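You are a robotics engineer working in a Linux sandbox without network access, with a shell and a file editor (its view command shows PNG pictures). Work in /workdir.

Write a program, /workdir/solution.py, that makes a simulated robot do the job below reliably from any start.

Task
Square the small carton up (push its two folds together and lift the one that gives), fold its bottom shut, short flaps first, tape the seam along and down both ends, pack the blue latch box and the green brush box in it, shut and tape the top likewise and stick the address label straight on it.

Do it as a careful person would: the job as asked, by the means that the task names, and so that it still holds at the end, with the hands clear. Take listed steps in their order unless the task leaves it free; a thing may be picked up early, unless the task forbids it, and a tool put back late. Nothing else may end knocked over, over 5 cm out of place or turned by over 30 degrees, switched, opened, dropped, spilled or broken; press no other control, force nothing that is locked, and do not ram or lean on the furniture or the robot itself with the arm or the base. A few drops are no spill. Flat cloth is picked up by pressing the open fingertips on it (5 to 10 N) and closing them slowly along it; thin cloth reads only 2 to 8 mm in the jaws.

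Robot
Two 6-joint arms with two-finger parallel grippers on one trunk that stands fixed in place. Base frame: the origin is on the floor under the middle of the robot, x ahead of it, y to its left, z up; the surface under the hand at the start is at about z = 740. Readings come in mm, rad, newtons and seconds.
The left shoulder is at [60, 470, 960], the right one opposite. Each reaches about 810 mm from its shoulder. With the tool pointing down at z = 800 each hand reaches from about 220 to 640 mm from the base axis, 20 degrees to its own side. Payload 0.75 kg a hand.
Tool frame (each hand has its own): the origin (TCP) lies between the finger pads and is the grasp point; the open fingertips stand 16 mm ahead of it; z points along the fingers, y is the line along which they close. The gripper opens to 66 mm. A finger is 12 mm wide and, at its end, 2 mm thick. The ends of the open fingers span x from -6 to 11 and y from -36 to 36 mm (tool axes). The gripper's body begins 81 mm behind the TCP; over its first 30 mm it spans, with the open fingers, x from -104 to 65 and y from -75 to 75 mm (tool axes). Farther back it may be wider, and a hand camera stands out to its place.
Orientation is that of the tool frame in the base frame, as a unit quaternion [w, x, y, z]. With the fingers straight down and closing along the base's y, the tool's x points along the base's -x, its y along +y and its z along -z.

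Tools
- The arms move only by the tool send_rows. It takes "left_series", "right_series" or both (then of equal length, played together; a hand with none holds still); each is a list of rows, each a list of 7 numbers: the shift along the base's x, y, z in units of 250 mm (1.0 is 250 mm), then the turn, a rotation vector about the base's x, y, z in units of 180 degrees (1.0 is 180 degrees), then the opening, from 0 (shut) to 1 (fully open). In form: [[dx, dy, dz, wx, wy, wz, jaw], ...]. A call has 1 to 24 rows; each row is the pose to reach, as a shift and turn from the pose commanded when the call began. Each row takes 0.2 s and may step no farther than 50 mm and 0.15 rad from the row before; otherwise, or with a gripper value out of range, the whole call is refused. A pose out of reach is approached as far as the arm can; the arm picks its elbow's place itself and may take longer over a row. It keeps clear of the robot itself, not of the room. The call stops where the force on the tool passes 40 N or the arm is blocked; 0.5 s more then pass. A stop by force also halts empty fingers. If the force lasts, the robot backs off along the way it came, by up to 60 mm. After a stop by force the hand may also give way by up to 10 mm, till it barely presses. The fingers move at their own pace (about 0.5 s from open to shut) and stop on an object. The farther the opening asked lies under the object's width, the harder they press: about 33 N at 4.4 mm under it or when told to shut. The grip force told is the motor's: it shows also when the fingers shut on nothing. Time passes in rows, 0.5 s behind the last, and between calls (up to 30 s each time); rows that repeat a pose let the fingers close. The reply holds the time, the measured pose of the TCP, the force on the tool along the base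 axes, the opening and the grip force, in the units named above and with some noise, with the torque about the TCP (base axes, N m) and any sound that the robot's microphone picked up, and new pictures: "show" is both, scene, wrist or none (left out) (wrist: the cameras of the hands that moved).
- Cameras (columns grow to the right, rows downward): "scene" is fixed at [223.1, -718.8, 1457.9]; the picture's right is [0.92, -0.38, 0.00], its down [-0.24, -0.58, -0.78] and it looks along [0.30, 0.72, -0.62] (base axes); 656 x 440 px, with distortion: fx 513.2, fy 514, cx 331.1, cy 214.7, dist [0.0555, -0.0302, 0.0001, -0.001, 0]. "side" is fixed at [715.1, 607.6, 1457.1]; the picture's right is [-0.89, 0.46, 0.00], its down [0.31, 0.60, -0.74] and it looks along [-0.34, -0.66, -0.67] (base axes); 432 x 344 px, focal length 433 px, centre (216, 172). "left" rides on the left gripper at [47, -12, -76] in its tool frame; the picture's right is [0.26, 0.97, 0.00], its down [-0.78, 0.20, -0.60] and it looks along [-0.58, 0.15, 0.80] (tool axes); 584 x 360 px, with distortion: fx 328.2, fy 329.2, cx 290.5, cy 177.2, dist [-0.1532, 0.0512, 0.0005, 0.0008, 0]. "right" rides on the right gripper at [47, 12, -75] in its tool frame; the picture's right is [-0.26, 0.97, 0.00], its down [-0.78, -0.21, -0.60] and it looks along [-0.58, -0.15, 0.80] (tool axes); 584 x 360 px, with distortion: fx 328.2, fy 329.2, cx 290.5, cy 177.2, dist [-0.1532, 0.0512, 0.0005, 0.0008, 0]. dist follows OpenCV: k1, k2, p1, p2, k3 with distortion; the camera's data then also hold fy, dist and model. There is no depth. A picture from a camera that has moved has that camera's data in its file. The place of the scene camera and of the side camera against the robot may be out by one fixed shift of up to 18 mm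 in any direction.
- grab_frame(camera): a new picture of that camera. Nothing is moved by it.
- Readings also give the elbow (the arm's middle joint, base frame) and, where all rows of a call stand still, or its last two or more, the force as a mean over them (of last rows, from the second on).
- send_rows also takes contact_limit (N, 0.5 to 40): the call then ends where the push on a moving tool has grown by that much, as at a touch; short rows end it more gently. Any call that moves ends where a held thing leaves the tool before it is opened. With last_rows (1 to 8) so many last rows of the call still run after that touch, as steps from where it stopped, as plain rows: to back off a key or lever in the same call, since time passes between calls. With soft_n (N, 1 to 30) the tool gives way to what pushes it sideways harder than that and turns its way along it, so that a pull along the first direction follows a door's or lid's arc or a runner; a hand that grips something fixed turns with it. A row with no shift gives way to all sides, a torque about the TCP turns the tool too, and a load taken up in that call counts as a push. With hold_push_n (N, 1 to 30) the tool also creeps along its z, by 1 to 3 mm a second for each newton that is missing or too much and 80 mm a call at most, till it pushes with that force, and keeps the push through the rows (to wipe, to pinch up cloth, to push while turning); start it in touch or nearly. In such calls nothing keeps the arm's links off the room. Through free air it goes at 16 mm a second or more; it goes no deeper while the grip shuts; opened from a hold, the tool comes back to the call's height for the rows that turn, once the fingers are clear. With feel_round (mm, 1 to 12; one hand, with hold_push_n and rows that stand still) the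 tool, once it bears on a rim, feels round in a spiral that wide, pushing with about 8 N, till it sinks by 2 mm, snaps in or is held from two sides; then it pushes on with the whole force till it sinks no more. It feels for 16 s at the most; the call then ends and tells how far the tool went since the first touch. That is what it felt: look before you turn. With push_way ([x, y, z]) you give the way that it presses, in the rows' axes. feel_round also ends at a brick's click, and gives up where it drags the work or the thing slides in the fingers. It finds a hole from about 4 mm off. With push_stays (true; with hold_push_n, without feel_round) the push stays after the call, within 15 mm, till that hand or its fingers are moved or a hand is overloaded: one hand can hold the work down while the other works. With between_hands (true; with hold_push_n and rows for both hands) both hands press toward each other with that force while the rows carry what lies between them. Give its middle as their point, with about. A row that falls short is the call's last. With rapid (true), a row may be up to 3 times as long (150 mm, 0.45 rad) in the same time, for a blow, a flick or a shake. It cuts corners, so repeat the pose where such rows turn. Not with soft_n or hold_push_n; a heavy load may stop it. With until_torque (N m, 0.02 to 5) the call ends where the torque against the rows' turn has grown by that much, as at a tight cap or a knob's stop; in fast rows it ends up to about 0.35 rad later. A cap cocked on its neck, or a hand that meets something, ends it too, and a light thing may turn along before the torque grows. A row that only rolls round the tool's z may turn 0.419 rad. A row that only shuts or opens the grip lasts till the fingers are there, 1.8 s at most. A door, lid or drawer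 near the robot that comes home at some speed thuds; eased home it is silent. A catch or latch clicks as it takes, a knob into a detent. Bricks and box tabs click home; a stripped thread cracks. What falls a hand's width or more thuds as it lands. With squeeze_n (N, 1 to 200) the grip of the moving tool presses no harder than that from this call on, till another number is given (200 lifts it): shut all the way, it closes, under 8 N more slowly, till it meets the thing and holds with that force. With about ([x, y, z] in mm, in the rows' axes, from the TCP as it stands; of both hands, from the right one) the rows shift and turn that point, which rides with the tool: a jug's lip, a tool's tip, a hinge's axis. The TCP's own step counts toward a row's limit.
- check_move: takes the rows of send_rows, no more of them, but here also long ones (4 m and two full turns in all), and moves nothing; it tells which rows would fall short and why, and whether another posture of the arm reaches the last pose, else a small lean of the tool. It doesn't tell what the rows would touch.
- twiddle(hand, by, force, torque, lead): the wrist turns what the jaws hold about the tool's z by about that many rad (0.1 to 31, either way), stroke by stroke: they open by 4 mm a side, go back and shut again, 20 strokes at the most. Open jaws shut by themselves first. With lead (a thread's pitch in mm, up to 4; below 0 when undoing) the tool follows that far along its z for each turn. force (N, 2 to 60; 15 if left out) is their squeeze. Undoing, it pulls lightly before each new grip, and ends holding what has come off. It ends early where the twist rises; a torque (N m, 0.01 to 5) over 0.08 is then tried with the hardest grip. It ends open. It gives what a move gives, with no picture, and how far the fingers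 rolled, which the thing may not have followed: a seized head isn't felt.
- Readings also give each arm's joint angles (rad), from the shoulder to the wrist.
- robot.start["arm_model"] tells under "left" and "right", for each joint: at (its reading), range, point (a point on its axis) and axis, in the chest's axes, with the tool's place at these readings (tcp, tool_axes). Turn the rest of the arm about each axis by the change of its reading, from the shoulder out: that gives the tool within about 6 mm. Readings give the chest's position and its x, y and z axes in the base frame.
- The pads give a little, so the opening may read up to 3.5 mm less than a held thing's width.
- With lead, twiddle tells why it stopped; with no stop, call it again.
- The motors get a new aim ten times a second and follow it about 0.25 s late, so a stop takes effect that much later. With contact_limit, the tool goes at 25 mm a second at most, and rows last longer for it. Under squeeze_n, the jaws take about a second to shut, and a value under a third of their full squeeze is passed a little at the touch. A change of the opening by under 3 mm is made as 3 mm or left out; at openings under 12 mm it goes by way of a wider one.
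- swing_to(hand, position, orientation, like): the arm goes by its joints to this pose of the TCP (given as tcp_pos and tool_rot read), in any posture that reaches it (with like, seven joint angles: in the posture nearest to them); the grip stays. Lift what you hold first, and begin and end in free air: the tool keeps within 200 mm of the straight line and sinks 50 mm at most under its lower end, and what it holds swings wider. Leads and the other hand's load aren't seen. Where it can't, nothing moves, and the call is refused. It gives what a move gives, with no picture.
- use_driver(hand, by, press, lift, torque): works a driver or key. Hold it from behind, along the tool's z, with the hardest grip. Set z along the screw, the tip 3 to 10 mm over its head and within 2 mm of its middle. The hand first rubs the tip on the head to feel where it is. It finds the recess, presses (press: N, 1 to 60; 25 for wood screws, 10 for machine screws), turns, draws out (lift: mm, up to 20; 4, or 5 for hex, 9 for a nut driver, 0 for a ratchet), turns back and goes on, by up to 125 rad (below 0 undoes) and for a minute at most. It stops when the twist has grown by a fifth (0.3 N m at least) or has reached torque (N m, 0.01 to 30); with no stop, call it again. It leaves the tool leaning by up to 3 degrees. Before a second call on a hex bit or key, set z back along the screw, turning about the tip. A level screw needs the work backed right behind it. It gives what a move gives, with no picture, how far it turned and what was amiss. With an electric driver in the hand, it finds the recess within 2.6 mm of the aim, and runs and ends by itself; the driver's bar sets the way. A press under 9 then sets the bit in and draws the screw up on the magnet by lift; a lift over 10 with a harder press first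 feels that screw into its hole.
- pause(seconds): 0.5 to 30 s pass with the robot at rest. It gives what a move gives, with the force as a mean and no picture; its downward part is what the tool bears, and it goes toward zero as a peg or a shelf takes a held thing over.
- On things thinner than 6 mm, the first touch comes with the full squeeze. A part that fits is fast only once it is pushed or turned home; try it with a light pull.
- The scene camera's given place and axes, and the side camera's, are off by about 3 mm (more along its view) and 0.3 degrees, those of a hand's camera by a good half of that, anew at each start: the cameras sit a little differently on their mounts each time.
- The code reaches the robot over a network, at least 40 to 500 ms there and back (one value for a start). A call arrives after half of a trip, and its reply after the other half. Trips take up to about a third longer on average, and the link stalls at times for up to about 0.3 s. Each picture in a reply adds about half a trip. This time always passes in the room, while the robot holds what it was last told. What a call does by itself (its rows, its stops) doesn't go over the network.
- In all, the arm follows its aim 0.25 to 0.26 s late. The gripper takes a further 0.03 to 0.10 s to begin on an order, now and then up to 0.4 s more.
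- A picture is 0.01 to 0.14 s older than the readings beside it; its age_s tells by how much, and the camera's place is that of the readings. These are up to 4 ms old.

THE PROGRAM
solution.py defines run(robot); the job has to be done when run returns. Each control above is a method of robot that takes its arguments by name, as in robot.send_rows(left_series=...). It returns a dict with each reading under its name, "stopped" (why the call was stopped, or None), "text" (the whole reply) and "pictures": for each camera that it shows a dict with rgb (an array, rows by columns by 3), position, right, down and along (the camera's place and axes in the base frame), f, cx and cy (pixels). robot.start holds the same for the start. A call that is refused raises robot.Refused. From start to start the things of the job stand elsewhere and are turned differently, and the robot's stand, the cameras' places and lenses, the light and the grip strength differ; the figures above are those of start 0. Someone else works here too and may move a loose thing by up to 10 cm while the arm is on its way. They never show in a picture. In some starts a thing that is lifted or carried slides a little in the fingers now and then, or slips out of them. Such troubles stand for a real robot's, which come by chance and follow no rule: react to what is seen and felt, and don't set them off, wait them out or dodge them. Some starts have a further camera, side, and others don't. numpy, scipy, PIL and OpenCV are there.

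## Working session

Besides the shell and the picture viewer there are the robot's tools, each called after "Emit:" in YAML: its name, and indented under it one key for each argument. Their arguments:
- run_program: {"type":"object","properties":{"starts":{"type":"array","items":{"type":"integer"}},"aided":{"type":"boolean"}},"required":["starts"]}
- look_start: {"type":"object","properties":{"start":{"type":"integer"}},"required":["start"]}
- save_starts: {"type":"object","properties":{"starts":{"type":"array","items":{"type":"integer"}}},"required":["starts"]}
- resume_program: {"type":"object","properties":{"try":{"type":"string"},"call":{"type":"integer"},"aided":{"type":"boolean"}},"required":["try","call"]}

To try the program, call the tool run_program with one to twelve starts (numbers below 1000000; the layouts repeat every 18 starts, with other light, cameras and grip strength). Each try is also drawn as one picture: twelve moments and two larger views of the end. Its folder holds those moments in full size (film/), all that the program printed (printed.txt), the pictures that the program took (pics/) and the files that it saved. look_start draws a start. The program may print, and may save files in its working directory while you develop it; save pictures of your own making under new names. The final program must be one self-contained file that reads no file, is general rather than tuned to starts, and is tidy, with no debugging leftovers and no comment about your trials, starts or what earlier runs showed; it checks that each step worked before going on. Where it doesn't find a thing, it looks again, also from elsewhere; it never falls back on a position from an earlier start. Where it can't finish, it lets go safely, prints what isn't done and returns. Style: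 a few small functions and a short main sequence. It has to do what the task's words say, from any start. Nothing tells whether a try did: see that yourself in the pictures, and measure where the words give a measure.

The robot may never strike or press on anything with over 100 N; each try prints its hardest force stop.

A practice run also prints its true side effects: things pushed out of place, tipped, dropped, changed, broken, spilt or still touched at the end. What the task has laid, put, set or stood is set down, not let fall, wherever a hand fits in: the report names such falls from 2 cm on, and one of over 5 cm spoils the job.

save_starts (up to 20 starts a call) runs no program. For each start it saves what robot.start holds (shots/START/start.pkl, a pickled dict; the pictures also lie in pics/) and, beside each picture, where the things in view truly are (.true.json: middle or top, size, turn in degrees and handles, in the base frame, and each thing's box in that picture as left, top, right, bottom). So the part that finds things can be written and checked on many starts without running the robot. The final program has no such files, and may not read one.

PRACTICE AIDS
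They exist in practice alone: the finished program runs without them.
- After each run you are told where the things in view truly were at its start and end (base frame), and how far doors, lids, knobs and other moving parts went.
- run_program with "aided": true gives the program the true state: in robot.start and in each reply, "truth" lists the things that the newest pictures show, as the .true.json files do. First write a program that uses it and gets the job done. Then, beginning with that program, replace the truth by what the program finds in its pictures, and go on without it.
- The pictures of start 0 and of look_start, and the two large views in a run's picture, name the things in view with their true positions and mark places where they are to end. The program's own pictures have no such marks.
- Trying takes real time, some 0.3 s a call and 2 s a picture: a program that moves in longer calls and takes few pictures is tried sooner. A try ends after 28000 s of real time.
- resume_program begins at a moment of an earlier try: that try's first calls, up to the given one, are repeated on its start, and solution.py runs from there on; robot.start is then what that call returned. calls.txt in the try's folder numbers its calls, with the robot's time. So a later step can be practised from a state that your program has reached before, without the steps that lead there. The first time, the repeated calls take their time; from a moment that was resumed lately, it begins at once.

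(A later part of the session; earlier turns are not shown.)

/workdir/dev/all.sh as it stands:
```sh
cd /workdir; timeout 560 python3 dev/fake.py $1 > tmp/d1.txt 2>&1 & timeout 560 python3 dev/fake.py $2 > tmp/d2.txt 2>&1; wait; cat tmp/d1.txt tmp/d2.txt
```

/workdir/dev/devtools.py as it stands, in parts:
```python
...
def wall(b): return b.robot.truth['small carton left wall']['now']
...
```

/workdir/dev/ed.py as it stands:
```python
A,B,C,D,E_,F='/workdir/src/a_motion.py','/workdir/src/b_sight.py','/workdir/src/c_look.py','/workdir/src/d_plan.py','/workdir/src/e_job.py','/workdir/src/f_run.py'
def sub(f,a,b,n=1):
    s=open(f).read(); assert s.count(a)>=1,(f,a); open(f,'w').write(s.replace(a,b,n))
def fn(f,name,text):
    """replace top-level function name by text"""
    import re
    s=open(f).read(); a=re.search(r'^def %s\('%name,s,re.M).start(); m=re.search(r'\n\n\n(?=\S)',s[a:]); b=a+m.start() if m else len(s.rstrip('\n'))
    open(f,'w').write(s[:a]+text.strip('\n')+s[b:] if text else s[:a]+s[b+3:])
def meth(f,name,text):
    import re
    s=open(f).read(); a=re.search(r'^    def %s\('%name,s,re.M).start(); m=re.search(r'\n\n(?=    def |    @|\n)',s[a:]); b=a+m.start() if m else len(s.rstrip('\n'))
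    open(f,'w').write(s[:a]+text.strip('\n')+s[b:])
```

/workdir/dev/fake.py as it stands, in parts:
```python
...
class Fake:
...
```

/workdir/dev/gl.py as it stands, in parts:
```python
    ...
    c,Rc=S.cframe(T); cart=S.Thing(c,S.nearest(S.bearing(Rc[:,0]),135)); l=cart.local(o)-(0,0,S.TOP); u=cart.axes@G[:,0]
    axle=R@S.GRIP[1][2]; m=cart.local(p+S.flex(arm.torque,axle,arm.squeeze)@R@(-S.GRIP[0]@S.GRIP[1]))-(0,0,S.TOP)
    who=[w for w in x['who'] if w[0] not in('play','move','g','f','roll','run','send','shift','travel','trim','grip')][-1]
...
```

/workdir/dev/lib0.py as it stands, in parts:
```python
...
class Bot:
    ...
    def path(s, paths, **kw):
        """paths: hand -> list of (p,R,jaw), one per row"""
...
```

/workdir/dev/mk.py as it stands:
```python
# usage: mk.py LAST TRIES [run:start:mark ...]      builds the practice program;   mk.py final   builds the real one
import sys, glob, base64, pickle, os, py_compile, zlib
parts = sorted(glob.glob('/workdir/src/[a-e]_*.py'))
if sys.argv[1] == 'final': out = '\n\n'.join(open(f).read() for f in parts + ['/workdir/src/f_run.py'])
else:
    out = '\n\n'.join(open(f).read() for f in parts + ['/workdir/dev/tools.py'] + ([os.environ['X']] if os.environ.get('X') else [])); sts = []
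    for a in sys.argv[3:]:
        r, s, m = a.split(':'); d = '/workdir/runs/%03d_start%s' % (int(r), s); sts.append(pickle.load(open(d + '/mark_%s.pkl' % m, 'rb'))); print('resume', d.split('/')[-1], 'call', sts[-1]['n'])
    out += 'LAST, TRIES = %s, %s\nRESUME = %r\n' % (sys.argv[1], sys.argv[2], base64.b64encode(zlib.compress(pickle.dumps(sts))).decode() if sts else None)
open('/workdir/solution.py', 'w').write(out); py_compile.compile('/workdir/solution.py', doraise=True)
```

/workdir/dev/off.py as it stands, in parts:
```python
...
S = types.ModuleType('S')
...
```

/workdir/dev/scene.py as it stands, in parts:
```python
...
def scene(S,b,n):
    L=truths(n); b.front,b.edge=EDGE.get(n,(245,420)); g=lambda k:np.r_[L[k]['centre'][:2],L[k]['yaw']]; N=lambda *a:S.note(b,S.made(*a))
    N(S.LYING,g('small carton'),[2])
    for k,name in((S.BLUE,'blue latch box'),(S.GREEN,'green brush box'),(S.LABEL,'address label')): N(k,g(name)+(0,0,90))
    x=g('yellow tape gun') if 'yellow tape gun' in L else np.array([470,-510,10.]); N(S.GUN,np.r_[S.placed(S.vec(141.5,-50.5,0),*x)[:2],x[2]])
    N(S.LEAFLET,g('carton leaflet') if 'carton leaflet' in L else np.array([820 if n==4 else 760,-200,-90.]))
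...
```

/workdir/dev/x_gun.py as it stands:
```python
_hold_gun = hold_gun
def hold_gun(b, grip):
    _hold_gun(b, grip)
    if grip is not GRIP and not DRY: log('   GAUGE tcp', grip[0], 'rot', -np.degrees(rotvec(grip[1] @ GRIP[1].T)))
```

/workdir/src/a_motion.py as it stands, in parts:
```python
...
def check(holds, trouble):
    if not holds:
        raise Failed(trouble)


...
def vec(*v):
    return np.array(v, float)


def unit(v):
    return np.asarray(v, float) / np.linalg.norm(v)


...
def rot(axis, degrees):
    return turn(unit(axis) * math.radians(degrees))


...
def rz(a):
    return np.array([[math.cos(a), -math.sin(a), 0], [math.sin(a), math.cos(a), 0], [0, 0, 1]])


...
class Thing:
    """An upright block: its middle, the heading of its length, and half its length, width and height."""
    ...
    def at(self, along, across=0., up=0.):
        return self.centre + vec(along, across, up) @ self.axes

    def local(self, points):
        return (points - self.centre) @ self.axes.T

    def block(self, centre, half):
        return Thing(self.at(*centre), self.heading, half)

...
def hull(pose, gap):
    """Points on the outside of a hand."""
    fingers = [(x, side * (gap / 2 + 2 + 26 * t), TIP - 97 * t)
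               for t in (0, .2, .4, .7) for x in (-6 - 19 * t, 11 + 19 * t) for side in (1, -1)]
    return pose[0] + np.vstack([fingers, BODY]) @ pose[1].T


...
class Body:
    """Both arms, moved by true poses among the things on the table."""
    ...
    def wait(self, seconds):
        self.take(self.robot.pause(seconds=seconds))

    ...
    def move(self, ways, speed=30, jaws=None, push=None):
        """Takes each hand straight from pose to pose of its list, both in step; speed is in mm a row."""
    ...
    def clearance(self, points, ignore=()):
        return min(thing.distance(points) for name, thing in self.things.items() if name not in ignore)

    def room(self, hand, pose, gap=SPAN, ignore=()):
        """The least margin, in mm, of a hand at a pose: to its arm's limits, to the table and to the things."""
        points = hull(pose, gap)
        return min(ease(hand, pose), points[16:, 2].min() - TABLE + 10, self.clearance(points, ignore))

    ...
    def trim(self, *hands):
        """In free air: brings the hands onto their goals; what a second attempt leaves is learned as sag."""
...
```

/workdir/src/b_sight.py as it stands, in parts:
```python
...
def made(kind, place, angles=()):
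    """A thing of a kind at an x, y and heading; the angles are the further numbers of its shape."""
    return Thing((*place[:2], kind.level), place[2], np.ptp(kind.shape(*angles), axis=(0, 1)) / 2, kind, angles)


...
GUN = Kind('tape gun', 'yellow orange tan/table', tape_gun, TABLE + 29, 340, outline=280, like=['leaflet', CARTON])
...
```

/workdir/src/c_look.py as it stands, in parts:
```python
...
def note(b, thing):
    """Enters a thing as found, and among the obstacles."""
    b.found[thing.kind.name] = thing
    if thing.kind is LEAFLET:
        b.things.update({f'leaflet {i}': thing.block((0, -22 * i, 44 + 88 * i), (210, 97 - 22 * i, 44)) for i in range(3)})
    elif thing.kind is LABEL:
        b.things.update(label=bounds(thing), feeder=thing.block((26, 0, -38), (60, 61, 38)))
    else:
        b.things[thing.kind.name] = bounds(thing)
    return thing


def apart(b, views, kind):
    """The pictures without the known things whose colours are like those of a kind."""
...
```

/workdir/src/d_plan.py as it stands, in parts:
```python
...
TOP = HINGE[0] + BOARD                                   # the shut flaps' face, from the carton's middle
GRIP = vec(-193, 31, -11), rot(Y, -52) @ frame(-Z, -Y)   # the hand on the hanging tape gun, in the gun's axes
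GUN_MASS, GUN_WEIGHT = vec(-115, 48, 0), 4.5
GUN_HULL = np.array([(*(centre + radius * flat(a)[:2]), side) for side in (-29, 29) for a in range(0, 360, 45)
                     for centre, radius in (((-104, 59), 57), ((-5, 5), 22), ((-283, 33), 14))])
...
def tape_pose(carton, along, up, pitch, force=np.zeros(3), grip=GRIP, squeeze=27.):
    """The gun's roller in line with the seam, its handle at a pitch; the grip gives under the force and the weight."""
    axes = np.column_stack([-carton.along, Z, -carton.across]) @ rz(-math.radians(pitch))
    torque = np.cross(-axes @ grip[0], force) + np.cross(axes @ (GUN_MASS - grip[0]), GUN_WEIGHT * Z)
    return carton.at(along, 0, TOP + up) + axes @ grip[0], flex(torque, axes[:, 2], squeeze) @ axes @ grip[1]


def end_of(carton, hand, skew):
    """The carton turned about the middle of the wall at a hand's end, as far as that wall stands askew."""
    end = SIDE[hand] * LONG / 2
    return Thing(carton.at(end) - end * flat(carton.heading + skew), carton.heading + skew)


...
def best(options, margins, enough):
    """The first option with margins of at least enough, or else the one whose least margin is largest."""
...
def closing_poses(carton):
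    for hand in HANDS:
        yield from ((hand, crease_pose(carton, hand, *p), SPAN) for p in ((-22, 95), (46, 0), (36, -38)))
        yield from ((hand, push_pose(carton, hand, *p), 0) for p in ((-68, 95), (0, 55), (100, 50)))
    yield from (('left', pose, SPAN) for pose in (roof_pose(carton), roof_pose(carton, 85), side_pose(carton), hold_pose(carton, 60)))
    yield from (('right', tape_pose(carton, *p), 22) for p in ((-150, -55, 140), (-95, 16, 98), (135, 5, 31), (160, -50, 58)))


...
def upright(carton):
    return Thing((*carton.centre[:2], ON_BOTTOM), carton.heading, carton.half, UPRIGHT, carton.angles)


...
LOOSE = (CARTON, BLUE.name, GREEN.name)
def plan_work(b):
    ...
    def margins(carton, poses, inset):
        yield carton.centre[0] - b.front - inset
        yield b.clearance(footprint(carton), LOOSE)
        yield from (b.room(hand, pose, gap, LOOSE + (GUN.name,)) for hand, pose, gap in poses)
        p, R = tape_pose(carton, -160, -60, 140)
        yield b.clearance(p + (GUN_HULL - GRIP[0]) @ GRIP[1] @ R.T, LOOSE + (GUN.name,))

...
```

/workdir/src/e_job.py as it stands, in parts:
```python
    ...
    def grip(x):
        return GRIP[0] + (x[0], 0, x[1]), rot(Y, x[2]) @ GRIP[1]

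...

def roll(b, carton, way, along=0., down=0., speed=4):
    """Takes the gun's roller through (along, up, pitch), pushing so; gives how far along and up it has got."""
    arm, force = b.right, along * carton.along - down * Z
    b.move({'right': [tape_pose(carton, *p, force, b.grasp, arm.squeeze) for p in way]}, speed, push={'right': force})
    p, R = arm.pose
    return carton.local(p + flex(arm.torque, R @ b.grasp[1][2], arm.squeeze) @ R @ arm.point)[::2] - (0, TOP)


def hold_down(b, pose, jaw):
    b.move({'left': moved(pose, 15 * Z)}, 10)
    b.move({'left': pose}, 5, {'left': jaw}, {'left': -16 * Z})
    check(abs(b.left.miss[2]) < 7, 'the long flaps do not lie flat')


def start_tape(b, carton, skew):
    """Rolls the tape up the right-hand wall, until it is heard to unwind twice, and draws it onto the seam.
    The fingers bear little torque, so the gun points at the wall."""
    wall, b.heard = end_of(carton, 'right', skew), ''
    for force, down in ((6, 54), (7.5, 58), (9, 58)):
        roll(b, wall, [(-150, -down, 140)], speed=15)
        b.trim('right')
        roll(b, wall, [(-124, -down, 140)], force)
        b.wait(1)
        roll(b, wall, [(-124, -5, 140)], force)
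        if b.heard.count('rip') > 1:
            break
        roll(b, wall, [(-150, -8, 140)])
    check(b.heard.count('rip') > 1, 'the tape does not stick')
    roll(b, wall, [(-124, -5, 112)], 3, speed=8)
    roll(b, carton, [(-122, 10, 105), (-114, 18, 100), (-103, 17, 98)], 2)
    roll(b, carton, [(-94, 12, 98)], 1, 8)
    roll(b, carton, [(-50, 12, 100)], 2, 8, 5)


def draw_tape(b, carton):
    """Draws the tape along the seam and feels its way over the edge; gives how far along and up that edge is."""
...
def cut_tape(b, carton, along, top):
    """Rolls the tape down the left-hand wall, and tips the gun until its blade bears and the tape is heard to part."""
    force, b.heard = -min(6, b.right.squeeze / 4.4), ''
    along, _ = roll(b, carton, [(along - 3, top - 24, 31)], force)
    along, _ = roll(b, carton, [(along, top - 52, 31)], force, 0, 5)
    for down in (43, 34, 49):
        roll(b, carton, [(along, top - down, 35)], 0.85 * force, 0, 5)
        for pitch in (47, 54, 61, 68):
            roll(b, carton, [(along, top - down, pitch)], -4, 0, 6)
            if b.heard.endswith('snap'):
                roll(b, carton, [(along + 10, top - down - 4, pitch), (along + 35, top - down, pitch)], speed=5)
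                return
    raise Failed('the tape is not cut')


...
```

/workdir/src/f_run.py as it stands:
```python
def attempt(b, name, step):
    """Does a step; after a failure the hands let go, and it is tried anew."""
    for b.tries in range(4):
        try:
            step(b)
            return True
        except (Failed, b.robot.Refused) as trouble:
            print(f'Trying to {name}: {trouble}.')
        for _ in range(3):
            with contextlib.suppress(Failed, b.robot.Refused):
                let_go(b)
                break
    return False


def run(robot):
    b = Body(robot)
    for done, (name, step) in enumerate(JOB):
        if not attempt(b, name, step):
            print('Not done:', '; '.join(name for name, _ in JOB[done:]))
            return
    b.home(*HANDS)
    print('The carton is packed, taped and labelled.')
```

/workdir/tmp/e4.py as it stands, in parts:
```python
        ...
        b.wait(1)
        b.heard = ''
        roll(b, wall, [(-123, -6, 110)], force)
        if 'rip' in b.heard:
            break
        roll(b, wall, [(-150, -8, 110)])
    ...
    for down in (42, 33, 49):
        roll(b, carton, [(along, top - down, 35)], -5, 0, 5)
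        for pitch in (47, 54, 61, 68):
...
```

```bash
cd /workdir && python3 - <<'E'
import sys; sys.path.insert(0,'/workdir/dev')
from ed import *
sub(D,"p, R = tape_pose(carton, -160, -60, 140)","p, R = tape_pose(upright(carton), -150, -58, 140)")
E
X=dev/x_gun.py python3 dev/mk.py 15 3; bash dev/all.sh 3,7,2 6,10,4 | python3 -c "
import sys,re
for l in sys.stdin:
    h=l.split(' P ')[0]; w=re.findall(r'(\d+:[a-z_]+)\d+:([a-z0-9 ]+=\d+)',l)
    print(h,[a+' '+b for a,b in w if 'leaflet' in b or 'tape' in a or a.endswith('hold_down')])
"
```

```text
3 1165 s, 397 calls W [ 360. -135.  137.] ['6:start_tape r leaflet 0=0', '13:start_tape r leaflet 0=9', '13:start_tape r leaflet 0=9', '13:start_tape r leaflet 0=13', '13:start_tape r leaflet 0=4']
7 1172 s, 399 calls W [ 330. -155.  144.] ['13:start_tape r leaflet 2=4', '13:start_tape r leaflet 1=0', '13:start_tape r leaflet 2=3', '13:start_tape r leaflet 1=0']
2 1184 s, 400 calls W [ 320. -115.  144.] ['13:hold_down lplinth=2']
6 1238 s, 421 calls W [ 370. -125.  137.] []
10 1216 s, 410 calls W [ 360. -115.  137.] []
4 1172 s, 400 calls W [ 390. -115.  137.] []
```

```bash
cd /workdir && python3 - <<'E'
import sys; sys.path.insert(0,'/workdir/dev')
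from ed import *
sub(C,"thing.block((0, -22 * i, 44 + 88 * i), (210, 97 - 22 * i, 44)) for i in range(3)","thing.block((0, -11 * i, 22 + 44 * i), (210, 97 - 11 * i, 22)) for i in range(6)")
E
X=dev/x_gun.py python3 dev/mk.py 15 3; time bash dev/all.sh 3,7,2 6,10,4 | python3 -c "
import sys,re
for l in sys.stdin:
    h=l.split(' P ')[0]; w=re.findall(r'(\d+:[a-z_]+)\d+:([a-z0-9 ]+=\d+)',l)
    print(h,[a+' '+b for a,b in w if 'leaflet' in b or 'tape' in a or a.endswith('hold_down')])
"; cat dev/scene.py | head -30
```

```text
3 1171 s, 402 calls W [ 330. -125.  144.] ['13:start_tape r leaflet 0=6', '13:start_tape r leaflet 1=1', '13:start_tape r leaflet 0=6', '13:start_tape r leaflet 1=1', '13:start_tape r leaflet 0=1', '13:start_tape r leaflet 4=12', '13:start_tape r leaflet 5=0', '13:start_tape r leaflet 4=4']
7 1174 s, 402 calls W [ 330. -145.  144.] ['13:start_tape r leaflet 4=2', '13:start_tape r leaflet 4=3']
2 1184 s, 400 calls W [ 320. -115.  144.] ['13:hold_down lplinth=2']
6 1238 s, 421 calls W [ 370. -125.  137.] []
10 1214 s, 410 calls W [ 370. -115.  137.] []
4 1172 s, 400 calls W [ 390. -115.  137.] []
import glob,pickle,numpy as np,cv2
from layouts import layout
EDGE={0:(192,468),1:(248,472),2:(188,220),3:(184,468),4:(296,320),5:(240,464),6:(248,364),7:(188,312),8:(244,464),9:(248,372),10:(240,264),11:(240,468),12:(192,360),13:(244,460),14:(248,316),15:(252,460),16:(244,364),17:(296,416)}
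def truths(n):
    L=layout(n%18)
    for d in glob.glob('/workdir/runs/04[45]_start%d'%(n%18)):
        f=open(d+'/calls.pkl','rb')
        try:
            while 1:
                for t in pickle.load(f)[2].get('truth',[]): L.setdefault(t['name'],t)
        except EOFError: pass
    return L
def scene(S,b,n):
    L=truths(n); b.front,b.edge=EDGE.get(n,(245,420)); g=lambda k:np.r_[L[k]['centre'][:2],L[k]['yaw']]; N=lambda *a:S.note(b,S.made(*a))
    N(S.LYING,g('small carton'),[2])
    for k,name in((S.BLUE,'blue latch box'),(S.GREEN,'green brush box'),(S.LABEL,'address label')): N(k,g(name)+(0,0,90))
    x=g('yellow tape gun') if 'yellow tape gun' in L else np.array([470,-510,10.]); N(S.GUN,np.r_[S.placed(S.vec(141.5,-50.5,0),*x)[:2],x[2]])
    N(S.LEAFLET,g('carton leaflet') if 'carton leaflet' in L else np.array([820 if n==4 else 760,-200,-90.]))
def draw(S,b,n,old,pts):
    im=np.full((380,600,3),255,np.uint8); px=lambda p:(int(250-p[1]*.5),int(430-p[0]*.5))
    cv2.rectangle(im,px((b.front,b.edge)),px((900,-900)),(240,225,210),-1)
    for p in pts: cv2.circle(im,px(p),1,(0,0,255) if p[2]<790 else (180,180,255),-1)
    for T,w in((old,1),(b.things,2)):
        for k,t in T.items(): cv2.polylines(im,[cv2.convexHull(np.array([px(p) for p in t.points()]))],True,{'blue box':(255,0,0),'green box':(0,160,0),'carton':(40,120,190)}.get(k,(60,60,60)),w)
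    cv2.putText(im,str(n),(5,20),0,.7,(0,0,0),2); return im
real	2m15.110s
user	3m31.485s
sys	0m0.536s
```

```bash
cd /workdir && cat > tmp/p2.py <<'E'
import sys; sys.path.insert(0,'/workdir/dev')
from fake import *
for n,W in ((3,(360,-115,137)),(3,(330,-125,144)),(7,(330,-145,144)),(2,(320,-115,144)),(6,(370,-115,137))):
    f=Fake(n); b=S.Body(f); scene(S,b,n); L=b.found['leaflet']; c=S.upright(S.made(S.INVERTED,W,[90])); out=[]
    nrm=S.unit(S.vec(0,265,135))  # along, across, up
    for p in (110,120,130,140):
        r=[]
        for a,u in ((-150,-58),(-124,-5),(-150,-8)):
            pose=S.tape_pose(c,a,u,p); G=pose[0]+(S.GUN_HULL-S.GRIP[0])@S.GRIP[1]@pose[1].T; H=S.hull(pose,22)
            def true(P):
                l=L.local(P); d=(l-(0,96,0))@nrm; side=np.maximum(np.abs(l[:,0])-210,0); return np.hypot(np.maximum(d,0),side).min()
            r.append('%d(%d)/%d'%(b.clearance(G,S.LOOSE+('tape gun',)),true(G),b.clearance(H,S.LOOSE+('tape gun',))))
        out.append('%d: '%p+' '.join(r))
    print(n,W,L.place,' | '.join(out))
E
python3 tmp/p2.py
```

```text
3 (360, -115, 137) [ 703. -119.  -95.] 110: 25(45)/97 65(87)/132 46(67)/118 | 120: 11(28)/56 54(70)/103 33(51)/94 | 130: 6(14)/31 35(56)/57 18(37)/52 | 140: -10(3)/18 32(46)/33 11(26)/39
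3 (330, -125, 144) [ 703. -119.  -95.] 110: 34(55)/93 78(99)/134 56(78)/115 | 120: 23(38)/62 64(82)/97 45(60)/81 | 130: 9(24)/18 46(68)/61 26(46)/46 | 140: 0(13)/14 38(57)/12 22(36)/14
7 (330, -145, 144) [ 714. -306.  -85.] 110: 55(76)/122 98(117)/164 78(99)/145 | 120: 44(59)/84 80(101)/123 63(82)/105 | 130: 25(45)/44 67(87)/83 47(68)/66 | 140: 22(35)/4 57(76)/45 41(58)/26
2 (320, -115, 144) [ 765. -362.  -92.] 110: 89(135)/174 90(178)/216 89(157)/196 | 120: 89(117)/131 90(161)/174 89(140)/153 | 130: 88(103)/92 90(147)/134 90(126)/113 | 140: 75(93)/51 90(136)/92 89(116)/72
6 (370, -115, 137) [ 760. -167.  -99.] 110: 61(81)/120 105(124)/164 83(104)/143 | 120: 47(64)/84 86(107)/121 67(87)/104 | 130: 29(50)/46 74(93)/84 52(73)/65 | 140: 23(39)/6 62(83)/44 44(62)/23
```

```bash
cd /workdir && python3 - <<'E'
import sys; sys.path.insert(0,'/workdir/dev')
from ed import *
fn(D,'flex','''
def flex(torque, squeeze):
    """How far the gun turns in the fingers under a torque about its axle."""
    return 0.16 * torque / max(squeeze, 15)


def prying(pitch, along, down, grip=GRIP):
    """The torque about the axle with which the gun, pushed along and down, pries the fingers apart."""
    axes = rz(-math.radians(pitch))
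    return (np.cross(axes @ grip[0], (along, down, 0)) + np.cross(axes @ (GUN_MASS - grip[0]), GUN_WEIGHT * Y))[2]
''')
fn(D,'tape_pose','''
def tape_pose(carton, along, up, pitch, lead=0., grip=GRIP):
    """The gun's roller in line with the seam and its handle at a pitch, with the hand turned on by a lead."""
    axes = np.column_stack([-carton.along, Z, -carton.across]) @ rz(-math.radians(pitch))
    return carton.at(along, 0, TOP + up) + axes @ grip[0], axes @ rot(Z, lead) @ grip[1]


def wall_margins(b, carton, pitch):
    """Of the hand and the gun at the foot of the right-hand wall."""
    p, R = tape_pose(carton, -150, -58, pitch)
    yield b.room('right', (p, R), 22, LOOSE + (GUN.name,))
    yield b.clearance(p + (GUN_HULL - GRIP[0]) @ GRIP[1] @ R.T, LOOSE + (GUN.name,))
''')
sub(D,"""        p, R = tape_pose(upright(carton), -150, -58, 140)
        yield b.clearance(p + (GUN_HULL - GRIP[0]) @ GRIP[1] @ R.T, LOOSE + (GUN.name,))
""","""        yield from wall_margins(b, upright(carton), 120)
""")
sub(D,"((-150, -55, 140), (-95, 16, 98),","((-150, -55, 120), (-95, 16, 98),")
fn(E_,'roll','''
def roll(b, carton, way, along=0., down=0., speed=4):
    """Takes the gun's roller through (along, up, pitch), pushing as hard as told or as the grip bears.
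    Gives how far along and up it has got."""
    arm = b.right
    while abs(along) > 4 and abs(prying(way[-1][2], along, down, b.grasp)) > 46 * arm.squeeze:
        along *= 0.97
    poses = [tape_pose(carton, *p, flex(prying(p[2], along, down, b.grasp), arm.squeeze), b.grasp) for p in way]
    b.move({'right': poses}, speed, push={'right': along * carton.along - down * Z})
    p, R = arm.pose
    axle = R @ b.grasp[1][2]
    return carton.local(p + rot(axle, flex(arm.torque @ axle, arm.squeeze)) @ R @ arm.point)[::2] - (0, TOP)
''')
fn(E_,'start_tape','''
def start_tape(b, carton, skew):
    """Rolls the tape up the right-hand wall, until it is heard to unwind twice, and draws it onto the seam.
    The gun points at the wall as far as there is room, so that it can push hard."""
    wall, b.heard = end_of(carton, 'right', skew), ''
    pitch, _ = best((140, 130, 120, 110), lambda pitch: wall_margins(b, wall, pitch), 10)
    for force, down in ((6, 54), (7.5, 58), (9, 58)):
        roll(b, wall, [(-150, -down, pitch)], speed=15)
        b.trim('right')
        roll(b, wall, [(-124, -down, pitch)], force)
        b.wait(1)
        roll(b, wall, [(-124, -5, pitch)], force)
        if b.heard.count('rip') > 1:
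            break
        roll(b, wall, [(-150, -8, pitch)])
    check(b.heard.count('rip') > 1, 'the tape does not stick')
    roll(b, wall, [(-124, -5, 110)], 3, speed=8)
    roll(b, carton, [(-122, 10, 105), (-114, 18, 100), (-103, 17, 98)], 2)
    roll(b, carton, [(-94, 12, 98)], 1, 8)
    roll(b, carton, [(-50, 12, 100)], 2, 8, 5)
''')
sub(E_,"""    force, b.heard = -min(6, b.right.squeeze / 4.4), ''
    along, _ = roll(b, carton, [(along - 3, top - 24, 31)], force)
    along, _ = roll(b, carton, [(along, top - 52, 31)], force, 0, 5)
""","""    b.heard = ''
    along, _ = roll(b, carton, [(along - 3, top - 24, 31)], -6)
    along, _ = roll(b, carton, [(along, top - 52, 31)], -6, 0, 5)
""")
sub(E_,"0.85 * force, 0, 5)","-5, 0, 5)")
sub('/workdir/dev/gl.py',"S.flex(arm.torque,axle,arm.squeeze)","S.rot(axle,S.flex(arm.torque@axle,arm.squeeze))")
from off import *
c=S.Thing((370,-115,866),137)
for p,a,d in ((110,5,0),(140,6,0),(31,-6,0),(50,0,7),(98,0,8),(100,0,0)):
    axes=np.column_stack([-c.along,S.Z,-c.across])@S.rz(-np.radians(p)); F=a*c.along-d*S.Z
    old=(np.cross(-axes@S.GRIP[0],F)+np.cross(axes@(S.GUN_MASS-S.GRIP[0]),4.5*S.Z))@axes[:,2]; print(p,a,d,round(old),round(S.prying(p,a,d)))
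E
X=dev/x_gun.py python3 dev/mk.py 15 3; bash dev/all.sh 3,7 6,2 | python3 -c "
import sys,re
for l in sys.stdin:
    h=l.split(' P ')[0]; w=re.findall(r'(\d+:[a-z_]+)\d+:([a-z0-9 ]+=\d+)',l)
    print(h,[a+' '+b for a,b in w if 'leaflet' in b or 'tape' in a or a.endswith('hold_down')])
"
```

```text
110 5 0 -902 -902
140 6 0 -822 -822
31 -6 0 1096 1096
50 0 7 -418 -418
98 0 8 487 487
100 0 0 14 14
3 1178 s, 403 calls W [ 360. -115.  137.] []
7 1173 s, 402 calls W [ 330. -145.  144.] []
6 1237 s, 421 calls W [ 370. -115.  137.] []
2 1184 s, 400 calls W [ 320. -115.  144.] ['13:hold_down lplinth=2']
```

```bash
cd /workdir && X=dev/x_drop.py python3 dev/mk.py 15 4
```

```text
(no output)
```

Emit:
run_program:
  starts: [78,80,81,72,82,83,73,74,75,76,77,79]
  aided: true

```text
start 78: the program ran to its end; ended at 1595 s after 645 calls; force stops 0; side effects: none; picture: runs/057_start78/film.png
truly, at the start (base frame, mm): small carton middle [375.0, -117.0, 742.0], turned -64.0 degrees; blue latch box middle [442.0, 82.0, 760.0], turned -79.0 degrees; small carton inside top [334.0, -136.0, 818.0], turned -64.0 degrees; green brush box middle [310.0, 111.0, 756.0], turned 170.0 degrees; address label middle [581.0, 147.0, 815.0], turned -83.0 degrees; small carton left bottom flap middle [283.0, -122.0, 748.0], turned to 0.0 degrees (shut 90.0, open 0.0); small carton left wall middle [359.0, -85.0, 748.0], turned to 2.0 degrees (shut 90.0, open 0.0); small carton front bottom flap middle [295.0, -155.0, 742.0], turned to 0.0 degrees (shut 90.0, open 0.0); small carton left top flap middle [436.0, -48.0, 748.0], turned to 0.0 degrees (shut 90.0, open 0.0); small carton back bottom flap middle [360.0, -290.0, 751.0], turned to 0.0 degrees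 (shut 90.0, open 0.0); small carton back wall middle [440.0, -251.0, 751.0], turned to 178.0 degrees (shut 90.0, open 0.0); small carton front top flap middle [454.0, -78.0, 742.0], turned to 0.0 degrees (shut 90.0, open 0.0); small carton right bottom flap middle [379.0, -320.0, 744.0], turned to -0.0 degrees (shut 90.0, open 0.0); small carton right wall middle [456.0, -283.0, 744.0], turned to 2.0 degrees (shut 90.0, open 0.0); small carton back top flap middle [520.0, -212.0, 751.0], turned to 0.0 degrees (shut 90.0, open 0.0); small carton right top flap middle [532.0, -246.0, 744.0], turned to -0.0 degrees (shut 90.0, open 0.0)
truly, at the end (base frame, mm): small carton middle [317.0, -168.0, 792.0], turned 135.0 degrees; blue latch box middle [396.0, -88.0, 767.0], turned 42.0 degrees; small carton inside top [371.0, -114.0, 748.0], turned 135.0 degrees; green brush box middle [345.0, -135.0, 763.0], turned -136.0 degrees; address label middle [394.0, -93.0, 845.0], turned -136.0 degrees; small carton front top flap middle [344.0, -141.0, 843.0], turned to 90.2 degrees (shut 90.0, open 0.0); small carton left top flap middle [422.0, -165.0, 836.0], turned to 95.1 degrees (shut 90.0, open 0.0); small carton left wall middle [449.0, -191.0, 792.0], turned to 88.4 degrees (shut 90.0, open 0.0); small carton back top flap middle [396.0, -83.0, 843.0], turned to 90.5 degrees (shut 90.0, open 0.0); small carton left bottom flap middle [421.0, -165.0, 745.0], turned to 89.7 degrees (shut 90.0, open 0.0); small carton front bottom flap middle [344.0, -141.0, 742.0], turned to 90.0 degrees (shut 90.0, open 0.0); small carton right top flap middle [318.0, -59.0, 837.0], turned to 93.8 degrees (shut 90.0, open 0.0); yellow tape gun middle [499.0, -551.0, 769.0], turned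 18.0 degrees; small carton back wall middle [423.0, -56.0, 792.0], turned to 91.6 degrees (shut 90.0, open 0.0); small carton right wall middle [291.0, -33.0, 792.0], turned to 88.4 degrees (shut 90.0, open 0.0); small carton back bottom flap middle [396.0, -83.0, 742.0], turned to 90.0 degrees (shut 90.0, open 0.0)
truly, parts that move: small carton left bottom flap turns from 90 (shut) to 0 (open) degrees: 0 at the start, 0 to 164.5 on the way, 89.7 at the end; small carton left wall turns from 90 (shut) to 0 (open) degrees: 2 at the start, 2 to 135 on the way, 88.4 at the end; small carton front bottom flap turns from 90 (shut) to 0 (open) degrees: 0 at the start, -65.8 to 90.6 on the way, 90 at the end; small carton left top flap turns from 90 (shut) to 0 (open) degrees: 0 at the start, 0 to 163.5 on the way, 95.1 at the end; small carton back bottom flap turns from 90 (shut) to 0 (open) degrees: 0 at the start, -66.5 to 90.7 on the way, 90 at the end; small carton back wall turns from 90 (shut) to 0 (open) degrees: 178 at the start, 45 to 178 on the way, 91.6 at the end; small carton front top flap turns from 90 (shut) to 0 (open) degrees: 0 at the start, -67 to 90.5 on the way, 90.2 at the end; small carton right bottom flap turns from 90 (shut) to 0 (open) degrees: -0 at the start, -5.2 to 161.5 on the way, 89.7 at the end

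start 80: the program ran to its end; ended at 1567 s after 558 calls; force stops 0; side effects: none; picture: runs/057_start80/film.png
truly, at the start (base frame, mm): small carton middle [467.0, -35.0, 742.0], turned -80.0 degrees; blue latch box middle [465.0, 303.0, 760.0], turned 170.0 degrees; small carton inside top [423.0, -43.0, 818.0], turned -80.0 degrees; green brush box middle [332.0, 185.0, 756.0], turned 129.0 degrees; address label middle [636.0, 162.0, 815.0], turned -84.0 degrees; small carton left bottom flap middle [377.0, -16.0, 748.0], turned to 0.0 degrees (shut 90.0, open 0.0); small carton front bottom flap middle [379.0, -51.0, 742.0], turned to 0.0 degrees (shut 90.0, open 0.0); small carton back bottom flap middle [406.0, -199.0, 751.0], turned to 0.0 degrees (shut 90.0, open 0.0); small carton right bottom flap middle [416.0, -233.0, 744.0], turned to -0.0 degrees (shut 90.0, open 0.0); small carton left wall middle [461.0, -1.0, 748.0], turned to 2.0 degrees (shut 90.0, open 0.0); small carton back wall middle [494.0, -183.0, 751.0], turned to 178.0 degrees (shut 90.0, open 0.0); small carton left top flap middle [544.0, 14.0, 748.0], turned to 0.0 degrees (shut 90.0, open 0.0); label feeder middle [662.0, 165.0, 777.0], turned -84.0 degrees; small carton right wall middle [500.0, -218.0, 744.0], turned to 2.0 degrees (shut 90.0, open 0.0); small carton front top flap middle [554.0, -20.0, 742.0], turned to 0.0 degrees (shut 90.0, open 0.0); small carton back top flap middle [581.0, -167.0, 751.0], turned to 0.0 degrees (shut 90.0, open 0.0)
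truly, at the end (base frame, mm): small carton middle [325.0, -154.0, 793.0], turned 134.0 degrees; blue latch box middle [399.0, -72.0, 767.0], turned -136.0 degrees; small carton inside top [380.0, -101.0, 748.0], turned 134.0 degrees; green brush box middle [348.0, -120.0, 763.0], turned -138.0 degrees; address label middle [408.0, -76.0, 845.0], turned -135.0 degrees; small carton front top flap middle [352.0, -128.0, 843.0], turned to 90.1 degrees (shut 90.0, open 0.0); small carton left top flap middle [428.0, -153.0, 836.0], turned to 95.2 degrees (shut 90.0, open 0.0); small carton left wall middle [456.0, -179.0, 792.0], turned to 87.7 degrees (shut 90.0, open 0.0); yellow tape gun middle [495.0, -464.0, 769.0], turned -9.0 degrees; small carton back top flap middle [403.0, -70.0, 843.0], turned to 90.4 degrees (shut 90.0, open 0.0); small carton left bottom flap middle [428.0, -153.0, 746.0], turned to 89.7 degrees (shut 90.0, open 0.0); small carton front bottom flap middle [352.0, -128.0, 742.0], turned to 89.9 degrees (shut 90.0, open 0.0); small carton right top flap middle [327.0, -45.0, 836.0], turned to 94.7 degrees (shut 90.0, open 0.0); small carton back wall middle [431.0, -43.0, 792.0], turned to 92.3 degrees (shut 90.0, open 0.0); small carton right wall middle [300.0, -18.0, 792.0], turned to 87.7 degrees (shut 90.0, open 0.0); small carton back bottom flap middle [403.0, -70.0, 742.0], turned to 89.9 degrees (shut 90.0, open 0.0)
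truly, parts that move: small carton left bottom flap turns from 90 (shut) to 0 (open) degrees: 0 at the start, 0 to 165.1 on the way, 89.7 at the end; small carton front bottom flap turns from 90 (shut) to 0 (open) degrees: 0 at the start, -66.5 to 90.5 on the way, 89.9 at the end; small carton back bottom flap turns from 90 (shut) to 0 (open) degrees: 0 at the start, -67.9 to 90.5 on the way, 89.9 at the end; small carton right bottom flap turns from 90 (shut) to 0 (open) degrees: -0 at the start, -4.4 to 161 on the way, 89.7 at the end; small carton left wall turns from 90 (shut) to 0 (open) degrees: 2 at the start, 2 to 135 on the way, 87.7 at the end; small carton back wall turns from 90 (shut) to 0 (open) degrees: 178 at the start, 45 to 178 on the way, 92.3 at the end; small carton left top flap turns from 90 (shut) to 0 (open) degrees: 0 at the start, 0 to 163.7 on the way, 95.2 at the end; small carton right wall turns from 90 (shut) to 0 (open) degrees: 2 at the start, 2 to 92.5 on the way, 87.7 at the end

start 81: the program ran to its end; ended at 1453 s after 574 calls; force stops 0; side effects: none; picture: runs/057_start81/film.png
truly, at the start (base frame, mm): blue latch box middle [340.0, -35.0, 760.0], turned -87.0 degrees; small carton inside top [500.0, -158.0, 818.0], turned -91.0 degrees; green brush box middle [430.0, 59.0, 756.0], turned 145.0 degrees; address label middle [579.0, 115.0, 815.0], turned -65.0 degrees; small carton back bottom flap middle [453.0, -307.0, 751.0], turned to 0.0 degrees (shut 90.0, open 0.0); small carton front bottom flap middle [456.0, -157.0, 742.0], turned to 0.0 degrees (shut 90.0, open 0.0); small carton left bottom flap middle [461.0, -122.0, 748.0], turned to 0.0 degrees (shut 90.0, open 0.0);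 small carton right bottom flap middle [456.0, -342.0, 744.0], turned to -0.0 degrees (shut 90.0, open 0.0); label feeder middle [603.0, 126.0, 777.0], turned -65.0 degrees; small carton back wall middle [542.0, -308.0, 751.0], turned to 178.0 degrees (shut 90.0, open 0.0); small carton left wall middle [546.0, -123.0, 748.0], turned to 2.0 degrees (shut 90.0, open 0.0); small carton right wall middle [541.0, -344.0, 744.0], turned to 2.0 degrees (shut 90.0, open 0.0); small carton back top flap middle [631.0, -310.0, 751.0], turned to 0.0 degrees (shut 90.0, open 0.0); small carton front top flap middle [634.0, -160.0, 742.0], turned to 0.0 degrees (shut 90.0, open 0.0); small carton left top flap middle [631.0, -125.0, 748.0], turned to 0.0 degrees (shut 90.0, open 0.0); small carton right top flap middle [626.0, -345.0, 744.0], turned to -0.0 degrees (shut 90.0, open 0.0)
truly, at the end (base frame, mm): small carton middle [317.0, -157.0, 793.0], turned 133.0 degrees; blue latch box middle [395.0, -79.0, 767.0], turned -137.0 degrees; small carton inside top [373.0, -104.0, 748.0], turned 133.0 degrees; green brush box middle [344.0, -127.0, 763.0], turned -138.0 degrees; address label middle [403.0, -78.0, 845.0], turned -136.0 degrees; small carton front top flap middle [345.0, -131.0, 843.0], turned to 90.2 degrees (shut 90.0, open 0.0); small carton left top flap middle [421.0, -157.0, 837.0], turned to 93.7 degrees (shut 90.0, open 0.0); small carton left wall middle [448.0, -184.0, 792.0], turned to 87.8 degrees (shut 90.0, open 0.0); small carton back top flap middle [398.0, -74.0, 843.0], turned to 90.4 degrees (shut 90.0, open 0.0); small carton left bottom flap middle [421.0, -157.0, 746.0], turned to 89.7 degrees (shut 90.0, open 0.0); small carton front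 bottom flap middle [345.0, -131.0, 742.0], turned to 89.9 degrees (shut 90.0, open 0.0); small carton right top flap middle [322.0, -47.0, 838.0], turned to 92.3 degrees (shut 90.0, open 0.0); yellow tape gun middle [515.0, -552.0, 769.0], turned -6.0 degrees; small carton back wall middle [426.0, -48.0, 792.0], turned to 92.2 degrees (shut 90.0, open 0.0); small carton back bottom flap middle [398.0, -74.0, 742.0], turned to 89.9 degrees (shut 90.0, open 0.0); small carton right wall middle [295.0, -20.0, 792.0], turned to 87.8 degrees (shut 90.0, open 0.0)
truly, parts that move: small carton back bottom flap turns from 90 (shut) to 0 (open) degrees: 0 at the start, -67.6 to 90.4 on the way, 89.9 at the end; small carton front bottom flap turns from 90 (shut) to 0 (open) degrees: 0 at the start, -66.3 to 90.5 on the way, 89.9 at the end; small carton left bottom flap turns from 90 (shut) to 0 (open) degrees: 0 at the start, 0 to 163.5 on the way, 89.7 at the end; small carton right bottom flap turns from 90 (shut) to 0 (open) degrees: -0 at the start, -5 to 157.3 on the way, 89.7 at the end; small carton back wall turns from 90 (shut) to 0 (open) degrees: 178 at the start, 45 to 178 on the way, 92.2 at the end; small carton left wall turns from 90 (shut) to 0 (open) degrees: 2 at the start, 2 to 135 on the way, 87.8 at the end; small carton right wall turns from 90 (shut) to 0 (open) degrees: 2 at the start, 2 to 135 on the way, 87.8 at the end; small carton back top flap turns from 90 (shut) to 0 (open) degrees: 0 at the start, -65.9 to 90.4 on the way, 90.4 at the end

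start 72: the program ran to its end; ended at 2417 s after 906 calls; force stops 0; side effects: none; picture: runs/057_start72/film.png
truly, at the start (base frame, mm): blue latch box middle [537.0, 101.0, 760.0], turned -81.0 degrees; small carton inside top [242.0, 14.0, 818.0], turned -87.0 degrees; green brush box middle [317.0, 254.0, 756.0], turned -62.0 degrees; address label middle [548.0, 232.0, 815.0], turned -72.0 degrees; small carton left wall middle [285.0, 51.0, 748.0], turned to 2.0 degrees (shut 90.0, open 0.0); small carton left bottom flap middle [200.0, 46.0, 748.0], turned to 0.0 degrees (shut 90.0, open 0.0); small carton back wall middle [295.0, -134.0, 751.0], turned to 178.0 degrees (shut 90.0, open 0.0); small carton front bottom flap middle [198.0, 11.0, 742.0], turned to 0.0 degrees (shut 90.0, open 0.0); small carton left top flap middle [370.0, 56.0, 748.0], turned to 0.0 degrees (shut 90.0, open 0.0); small carton front top flap middle [375.0, 21.0, 742.0], turned to 0.0 degrees (shut 90.0, open 0.0); small carton back bottom flap middle [207.0, -139.0, 751.0], turned to 0.0 degrees (shut 90.0, open 0.0); small carton back top flap middle [384.0, -129.0, 751.0], turned to 0.0 degrees (shut 90.0, open 0.0); label feeder middle [573.0, 240.0, 777.0], turned -72.0 degrees; small carton right wall middle [297.0, -169.0, 744.0], turned to 2.0 degrees (shut 90.0, open 0.0); small carton right bottom flap middle [212.0, -173.0, 744.0], turned to -0.0 degrees (shut 90.0, open 0.0); small carton right top flap middle [382.0, -164.0, 744.0], turned to -0.0 degrees (shut 90.0, open 0.0)
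truly, at the end (base frame, mm): small carton middle [327.0, -165.0, 792.0], turned 134.0 degrees; blue latch box middle [404.0, -85.0, 767.0], turned -137.0 degrees; green brush box middle [353.0, -132.0, 763.0], turned 44.0 degrees; address label middle [407.0, -87.0, 845.0], turned -136.0 degrees; small carton front top flap middle [354.0, -138.0, 843.0], turned to 90.2 degrees (shut 90.0, open 0.0); small carton left top flap middle [431.0, -163.0, 835.0], turned to 96.5 degrees (shut 90.0, open 0.0); yellow tape gun middle [449.0, -478.0, 769.0], turned 30.0 degrees; small carton left wall middle [458.0, -190.0, 792.0], turned to 87.8 degrees (shut 90.0, open 0.0); small carton back top flap middle [406.0, -80.0, 843.0], turned to 90.4 degrees (shut 90.0, open 0.0); small carton front bottom flap middle [354.0, -138.0, 742.0], turned to 90.0 degrees (shut 90.0, open 0.0); small carton left bottom flap middle [430.0, -163.0, 745.0], turned to 89.7 degrees (shut 90.0, open 0.0); small carton right top flap middle [330.0, -55.0, 836.0], turned to 94.1 degrees (shut 90.0, open 0.0); label feeder middle [573.0, 240.0, 777.0], turned -72.0 degrees; small carton back wall middle [433.0, -54.0, 792.0], turned to 92.2 degrees (shut 90.0, open 0.0); small carton back bottom flap middle [406.0, -80.0, 742.0], turned to 90.0 degrees (shut 90.0, open 0.0)
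truly, parts that move: small carton left wall turns from 90 (shut) to 0 (open) degrees: 2 at the start, 2 to 135 on the way, 87.8 at the end; small carton left bottom flap turns from 90 (shut) to 0 (open) degrees: 0 at the start, 0 to 166.3 on the way, 89.7 at the end; small carton back wall turns from 90 (shut) to 0 (open) degrees: 178 at the start, 45 to 178 on the way, 92.2 at the end; small carton front bottom flap turns from 90 (shut) to 0 (open) degrees: 0 at the start, -66.2 to 90.5 on the way, 90 at the end; small carton left top flap turns from 90 (shut) to 0 (open) degrees: 0 at the start, 0 to 166.2 on the way, 96.5 at the end; small carton front top flap turns from 90 (shut) to 0 (open) degrees: 0 at the start, -68.9 to 90.5 on the way, 90.2 at the end; small carton back bottom flap turns from 90 (shut) to 0 (open) degrees: 0 at the start, -68.8 to 90.5 on the way, 90 at the end; small carton back top flap turns from 90 (shut) to 0 (open) degrees: 0 at the start, -66.3 to 90.5 on the way, 90.4 at the end

start 82: the program ran to its end; ended at 1870 s after 704 calls; force stops 0; side effects: none; picture: runs/057_start82/film.png
truly, at the start (base frame, mm): small carton middle [513.0, -249.0, 742.0], turned -102.0 degrees; blue latch box middle [389.0, -13.0, 760.0], turned -90.0 degrees; small carton inside top [469.0, -239.0, 818.0], turned -102.0 degrees; green brush box middle [334.0, 149.0, 756.0], turned -67.0 degrees; address label middle [535.0, 50.0, 815.0], turned -120.0 degrees; label feeder middle [558.0, 37.0, 777.0], turned -120.0 degrees; small carton back bottom flap middle [394.0, -376.0, 751.0], turned to 0.0 degrees (shut 90.0, open 0.0); small carton front bottom flap middle [426.0, -230.0, 742.0], turned to 0.0 degrees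 (shut 90.0, open 0.0); small carton left bottom flap middle [437.0, -196.0, 748.0], turned to 0.0 degrees (shut 90.0, open 0.0); small carton right bottom flap middle [390.0, -411.0, 744.0], turned to -0.0 degrees (shut 90.0, open 0.0); small carton back wall middle [481.0, -395.0, 751.0], turned to 178.0 degrees (shut 90.0, open 0.0); small carton left wall middle [520.0, -214.0, 748.0], turned to 2.0 degrees (shut 90.0, open 0.0); small carton right wall middle [473.0, -430.0, 744.0], turned to 2.0 degrees (shut 90.0, open 0.0); small carton left top flap middle [603.0, -232.0, 748.0], turned to 0.0 degrees (shut 90.0, open 0.0); small carton back top flap middle [568.0, -414.0, 751.0], turned to 0.0 degrees (shut 90.0, open 0.0); small carton front top flap middle [599.0, -267.0, 742.0], turned to 0.0 degrees (shut 90.0, open 0.0)
truly, at the end (base frame, mm): small carton middle [327.0, -165.0, 792.0], turned 136.0 degrees; blue latch box middle [402.0, -82.0, 767.0], turned -137.0 degrees; small carton inside top [380.0, -109.0, 748.0], turned 136.0 degrees; green brush box middle [352.0, -131.0, 763.0], turned 46.0 degrees; address label middle [535.0, 50.0, 815.0], turned -120.0 degrees
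truly, parts that move: small carton back bottom flap turns from 90 (shut) to 0 (open) degrees: 0 at the start, -67.1 to 90.5 on the way, 90 at the end; small carton front bottom flap turns from 90 (shut) to 0 (open) degrees: 0 at the start, -67.3 to 90.5 on the way, 90 at the end; small carton left bottom flap turns from 90 (shut) to 0 (open) degrees: 0 at the start, 0 to 164 on the way, 89.7 at the end; small carton right bottom flap turns from 90 (shut) to 0 (open) degrees: -0 at the start, -4.7 to 165.7 on the way, 89.7 at the end; small carton back wall turns from 90 (shut) to 0 (open) degrees: 178 at the start, 45 to 178 on the way, 91.9 at the end; small carton left wall turns from 90 (shut) to 0 (open) degrees: 2 at the start, 2 to 135 on the way, 88.1 at the end; small carton right wall turns from 90 (shut) to 0 (open) degrees: 2 at the start, 2 to 135 on the way, 88.1 at the end; small carton left top flap turns from 90 (shut) to 0 (open) degrees: 0 at the start, 0 to 165.3 on the way, 96.1 at the end
solution.py:1925: UserWarning: Optimal rotation is not uniquely or poorly defined for the given sets of vectors.
  R = Rotation.align_vectors(P - P.mean(0), A - A.mean(0))[0].as_matrix()

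start 83: the program ran to its end; ended at 1517 s after 542 calls; force stops 0; side effects: none; picture: runs/057_start83/film.png
truly, at the start (base frame, mm): small carton middle [425.0, -144.0, 742.0], turned -80.0 degrees; blue latch box middle [419.0, 52.0, 760.0], turned 96.0 degrees; small carton inside top [381.0, -151.0, 818.0], turned -80.0 degrees; green brush box middle [424.0, 195.0, 756.0], turned -162.0 degrees; address label middle [604.0, 221.0, 815.0], turned -104.0 degrees; small carton left bottom flap middle [335.0, -124.0, 748.0], turned to 0.0 degrees (shut 90.0, open 0.0); small carton left wall middle [419.0, -109.0, 748.0], turned to 2.0 degrees (shut 90.0, open 0.0); small carton front bottom flap middle [337.0, -159.0, 742.0], turned to 0.0 degrees (shut 90.0, open 0.0); small carton left top flap middle [502.0, -95.0, 748.0], turned to 0.0 degrees (shut 90.0, open 0.0); label feeder middle [629.0, 215.0, 777.0], turned -104.0 degrees; small carton back bottom flap middle [362.0, -307.0, 751.0], turned to 0.0 degrees (shut 90.0, open 0.0); small carton front top flap middle [512.0, -129.0, 742.0], turned to 0.0 degrees (shut 90.0, open 0.0); small carton back wall middle [450.0, -292.0, 751.0], turned to 178.0 degrees (shut 90.0, open 0.0)
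truly, at the end (base frame, mm): small carton middle [327.0, -163.0, 793.0], turned 135.0 degrees; blue latch box middle [402.0, -81.0, 767.0], turned 43.0 degrees; small carton inside top [381.0, -109.0, 748.0], turned 135.0 degrees; green brush box middle [352.0, -129.0, 763.0], turned -136.0 degrees; address label middle [407.0, -88.0, 845.0], turned -134.0 degrees; small carton front top flap middle [354.0, -136.0, 843.0], turned to 90.1 degrees (shut 90.0, open 0.0); small carton left top flap middle [430.0, -160.0, 836.0], turned to 95.4 degrees (shut 90.0, open 0.0); small carton left wall middle [458.0, -186.0, 792.0], turned to 87.6 degrees (shut 90.0, open 0.0); small carton back top flap middle [404.0, -77.0, 843.0], turned to 90.4 degrees (shut 90.0, open 0.0); small carton left bottom flap middle [430.0, -160.0, 746.0], turned to 89.7 degrees (shut 90.0, open 0.0); small carton front bottom flap middle [354.0, -136.0, 742.0], turned to 89.9 degrees (shut 90.0, open 0.0); small carton right top flap middle [327.0, -54.0, 836.0], turned to 94.4 degrees (shut 90.0, open 0.0); yellow tape gun middle [526.0, -518.0, 769.0], turned 10.0 degrees; small carton back wall middle [431.0, -50.0, 792.0], turned to 92.4 degrees (shut 90.0, open 0.0); small carton right wall middle [300.0, -28.0, 792.0], turned to 87.6 degrees (shut 90.0, open 0.0); small carton back bottom flap middle [404.0, -77.0, 742.0], turned to 89.9 degrees (shut 90.0, open 0.0)
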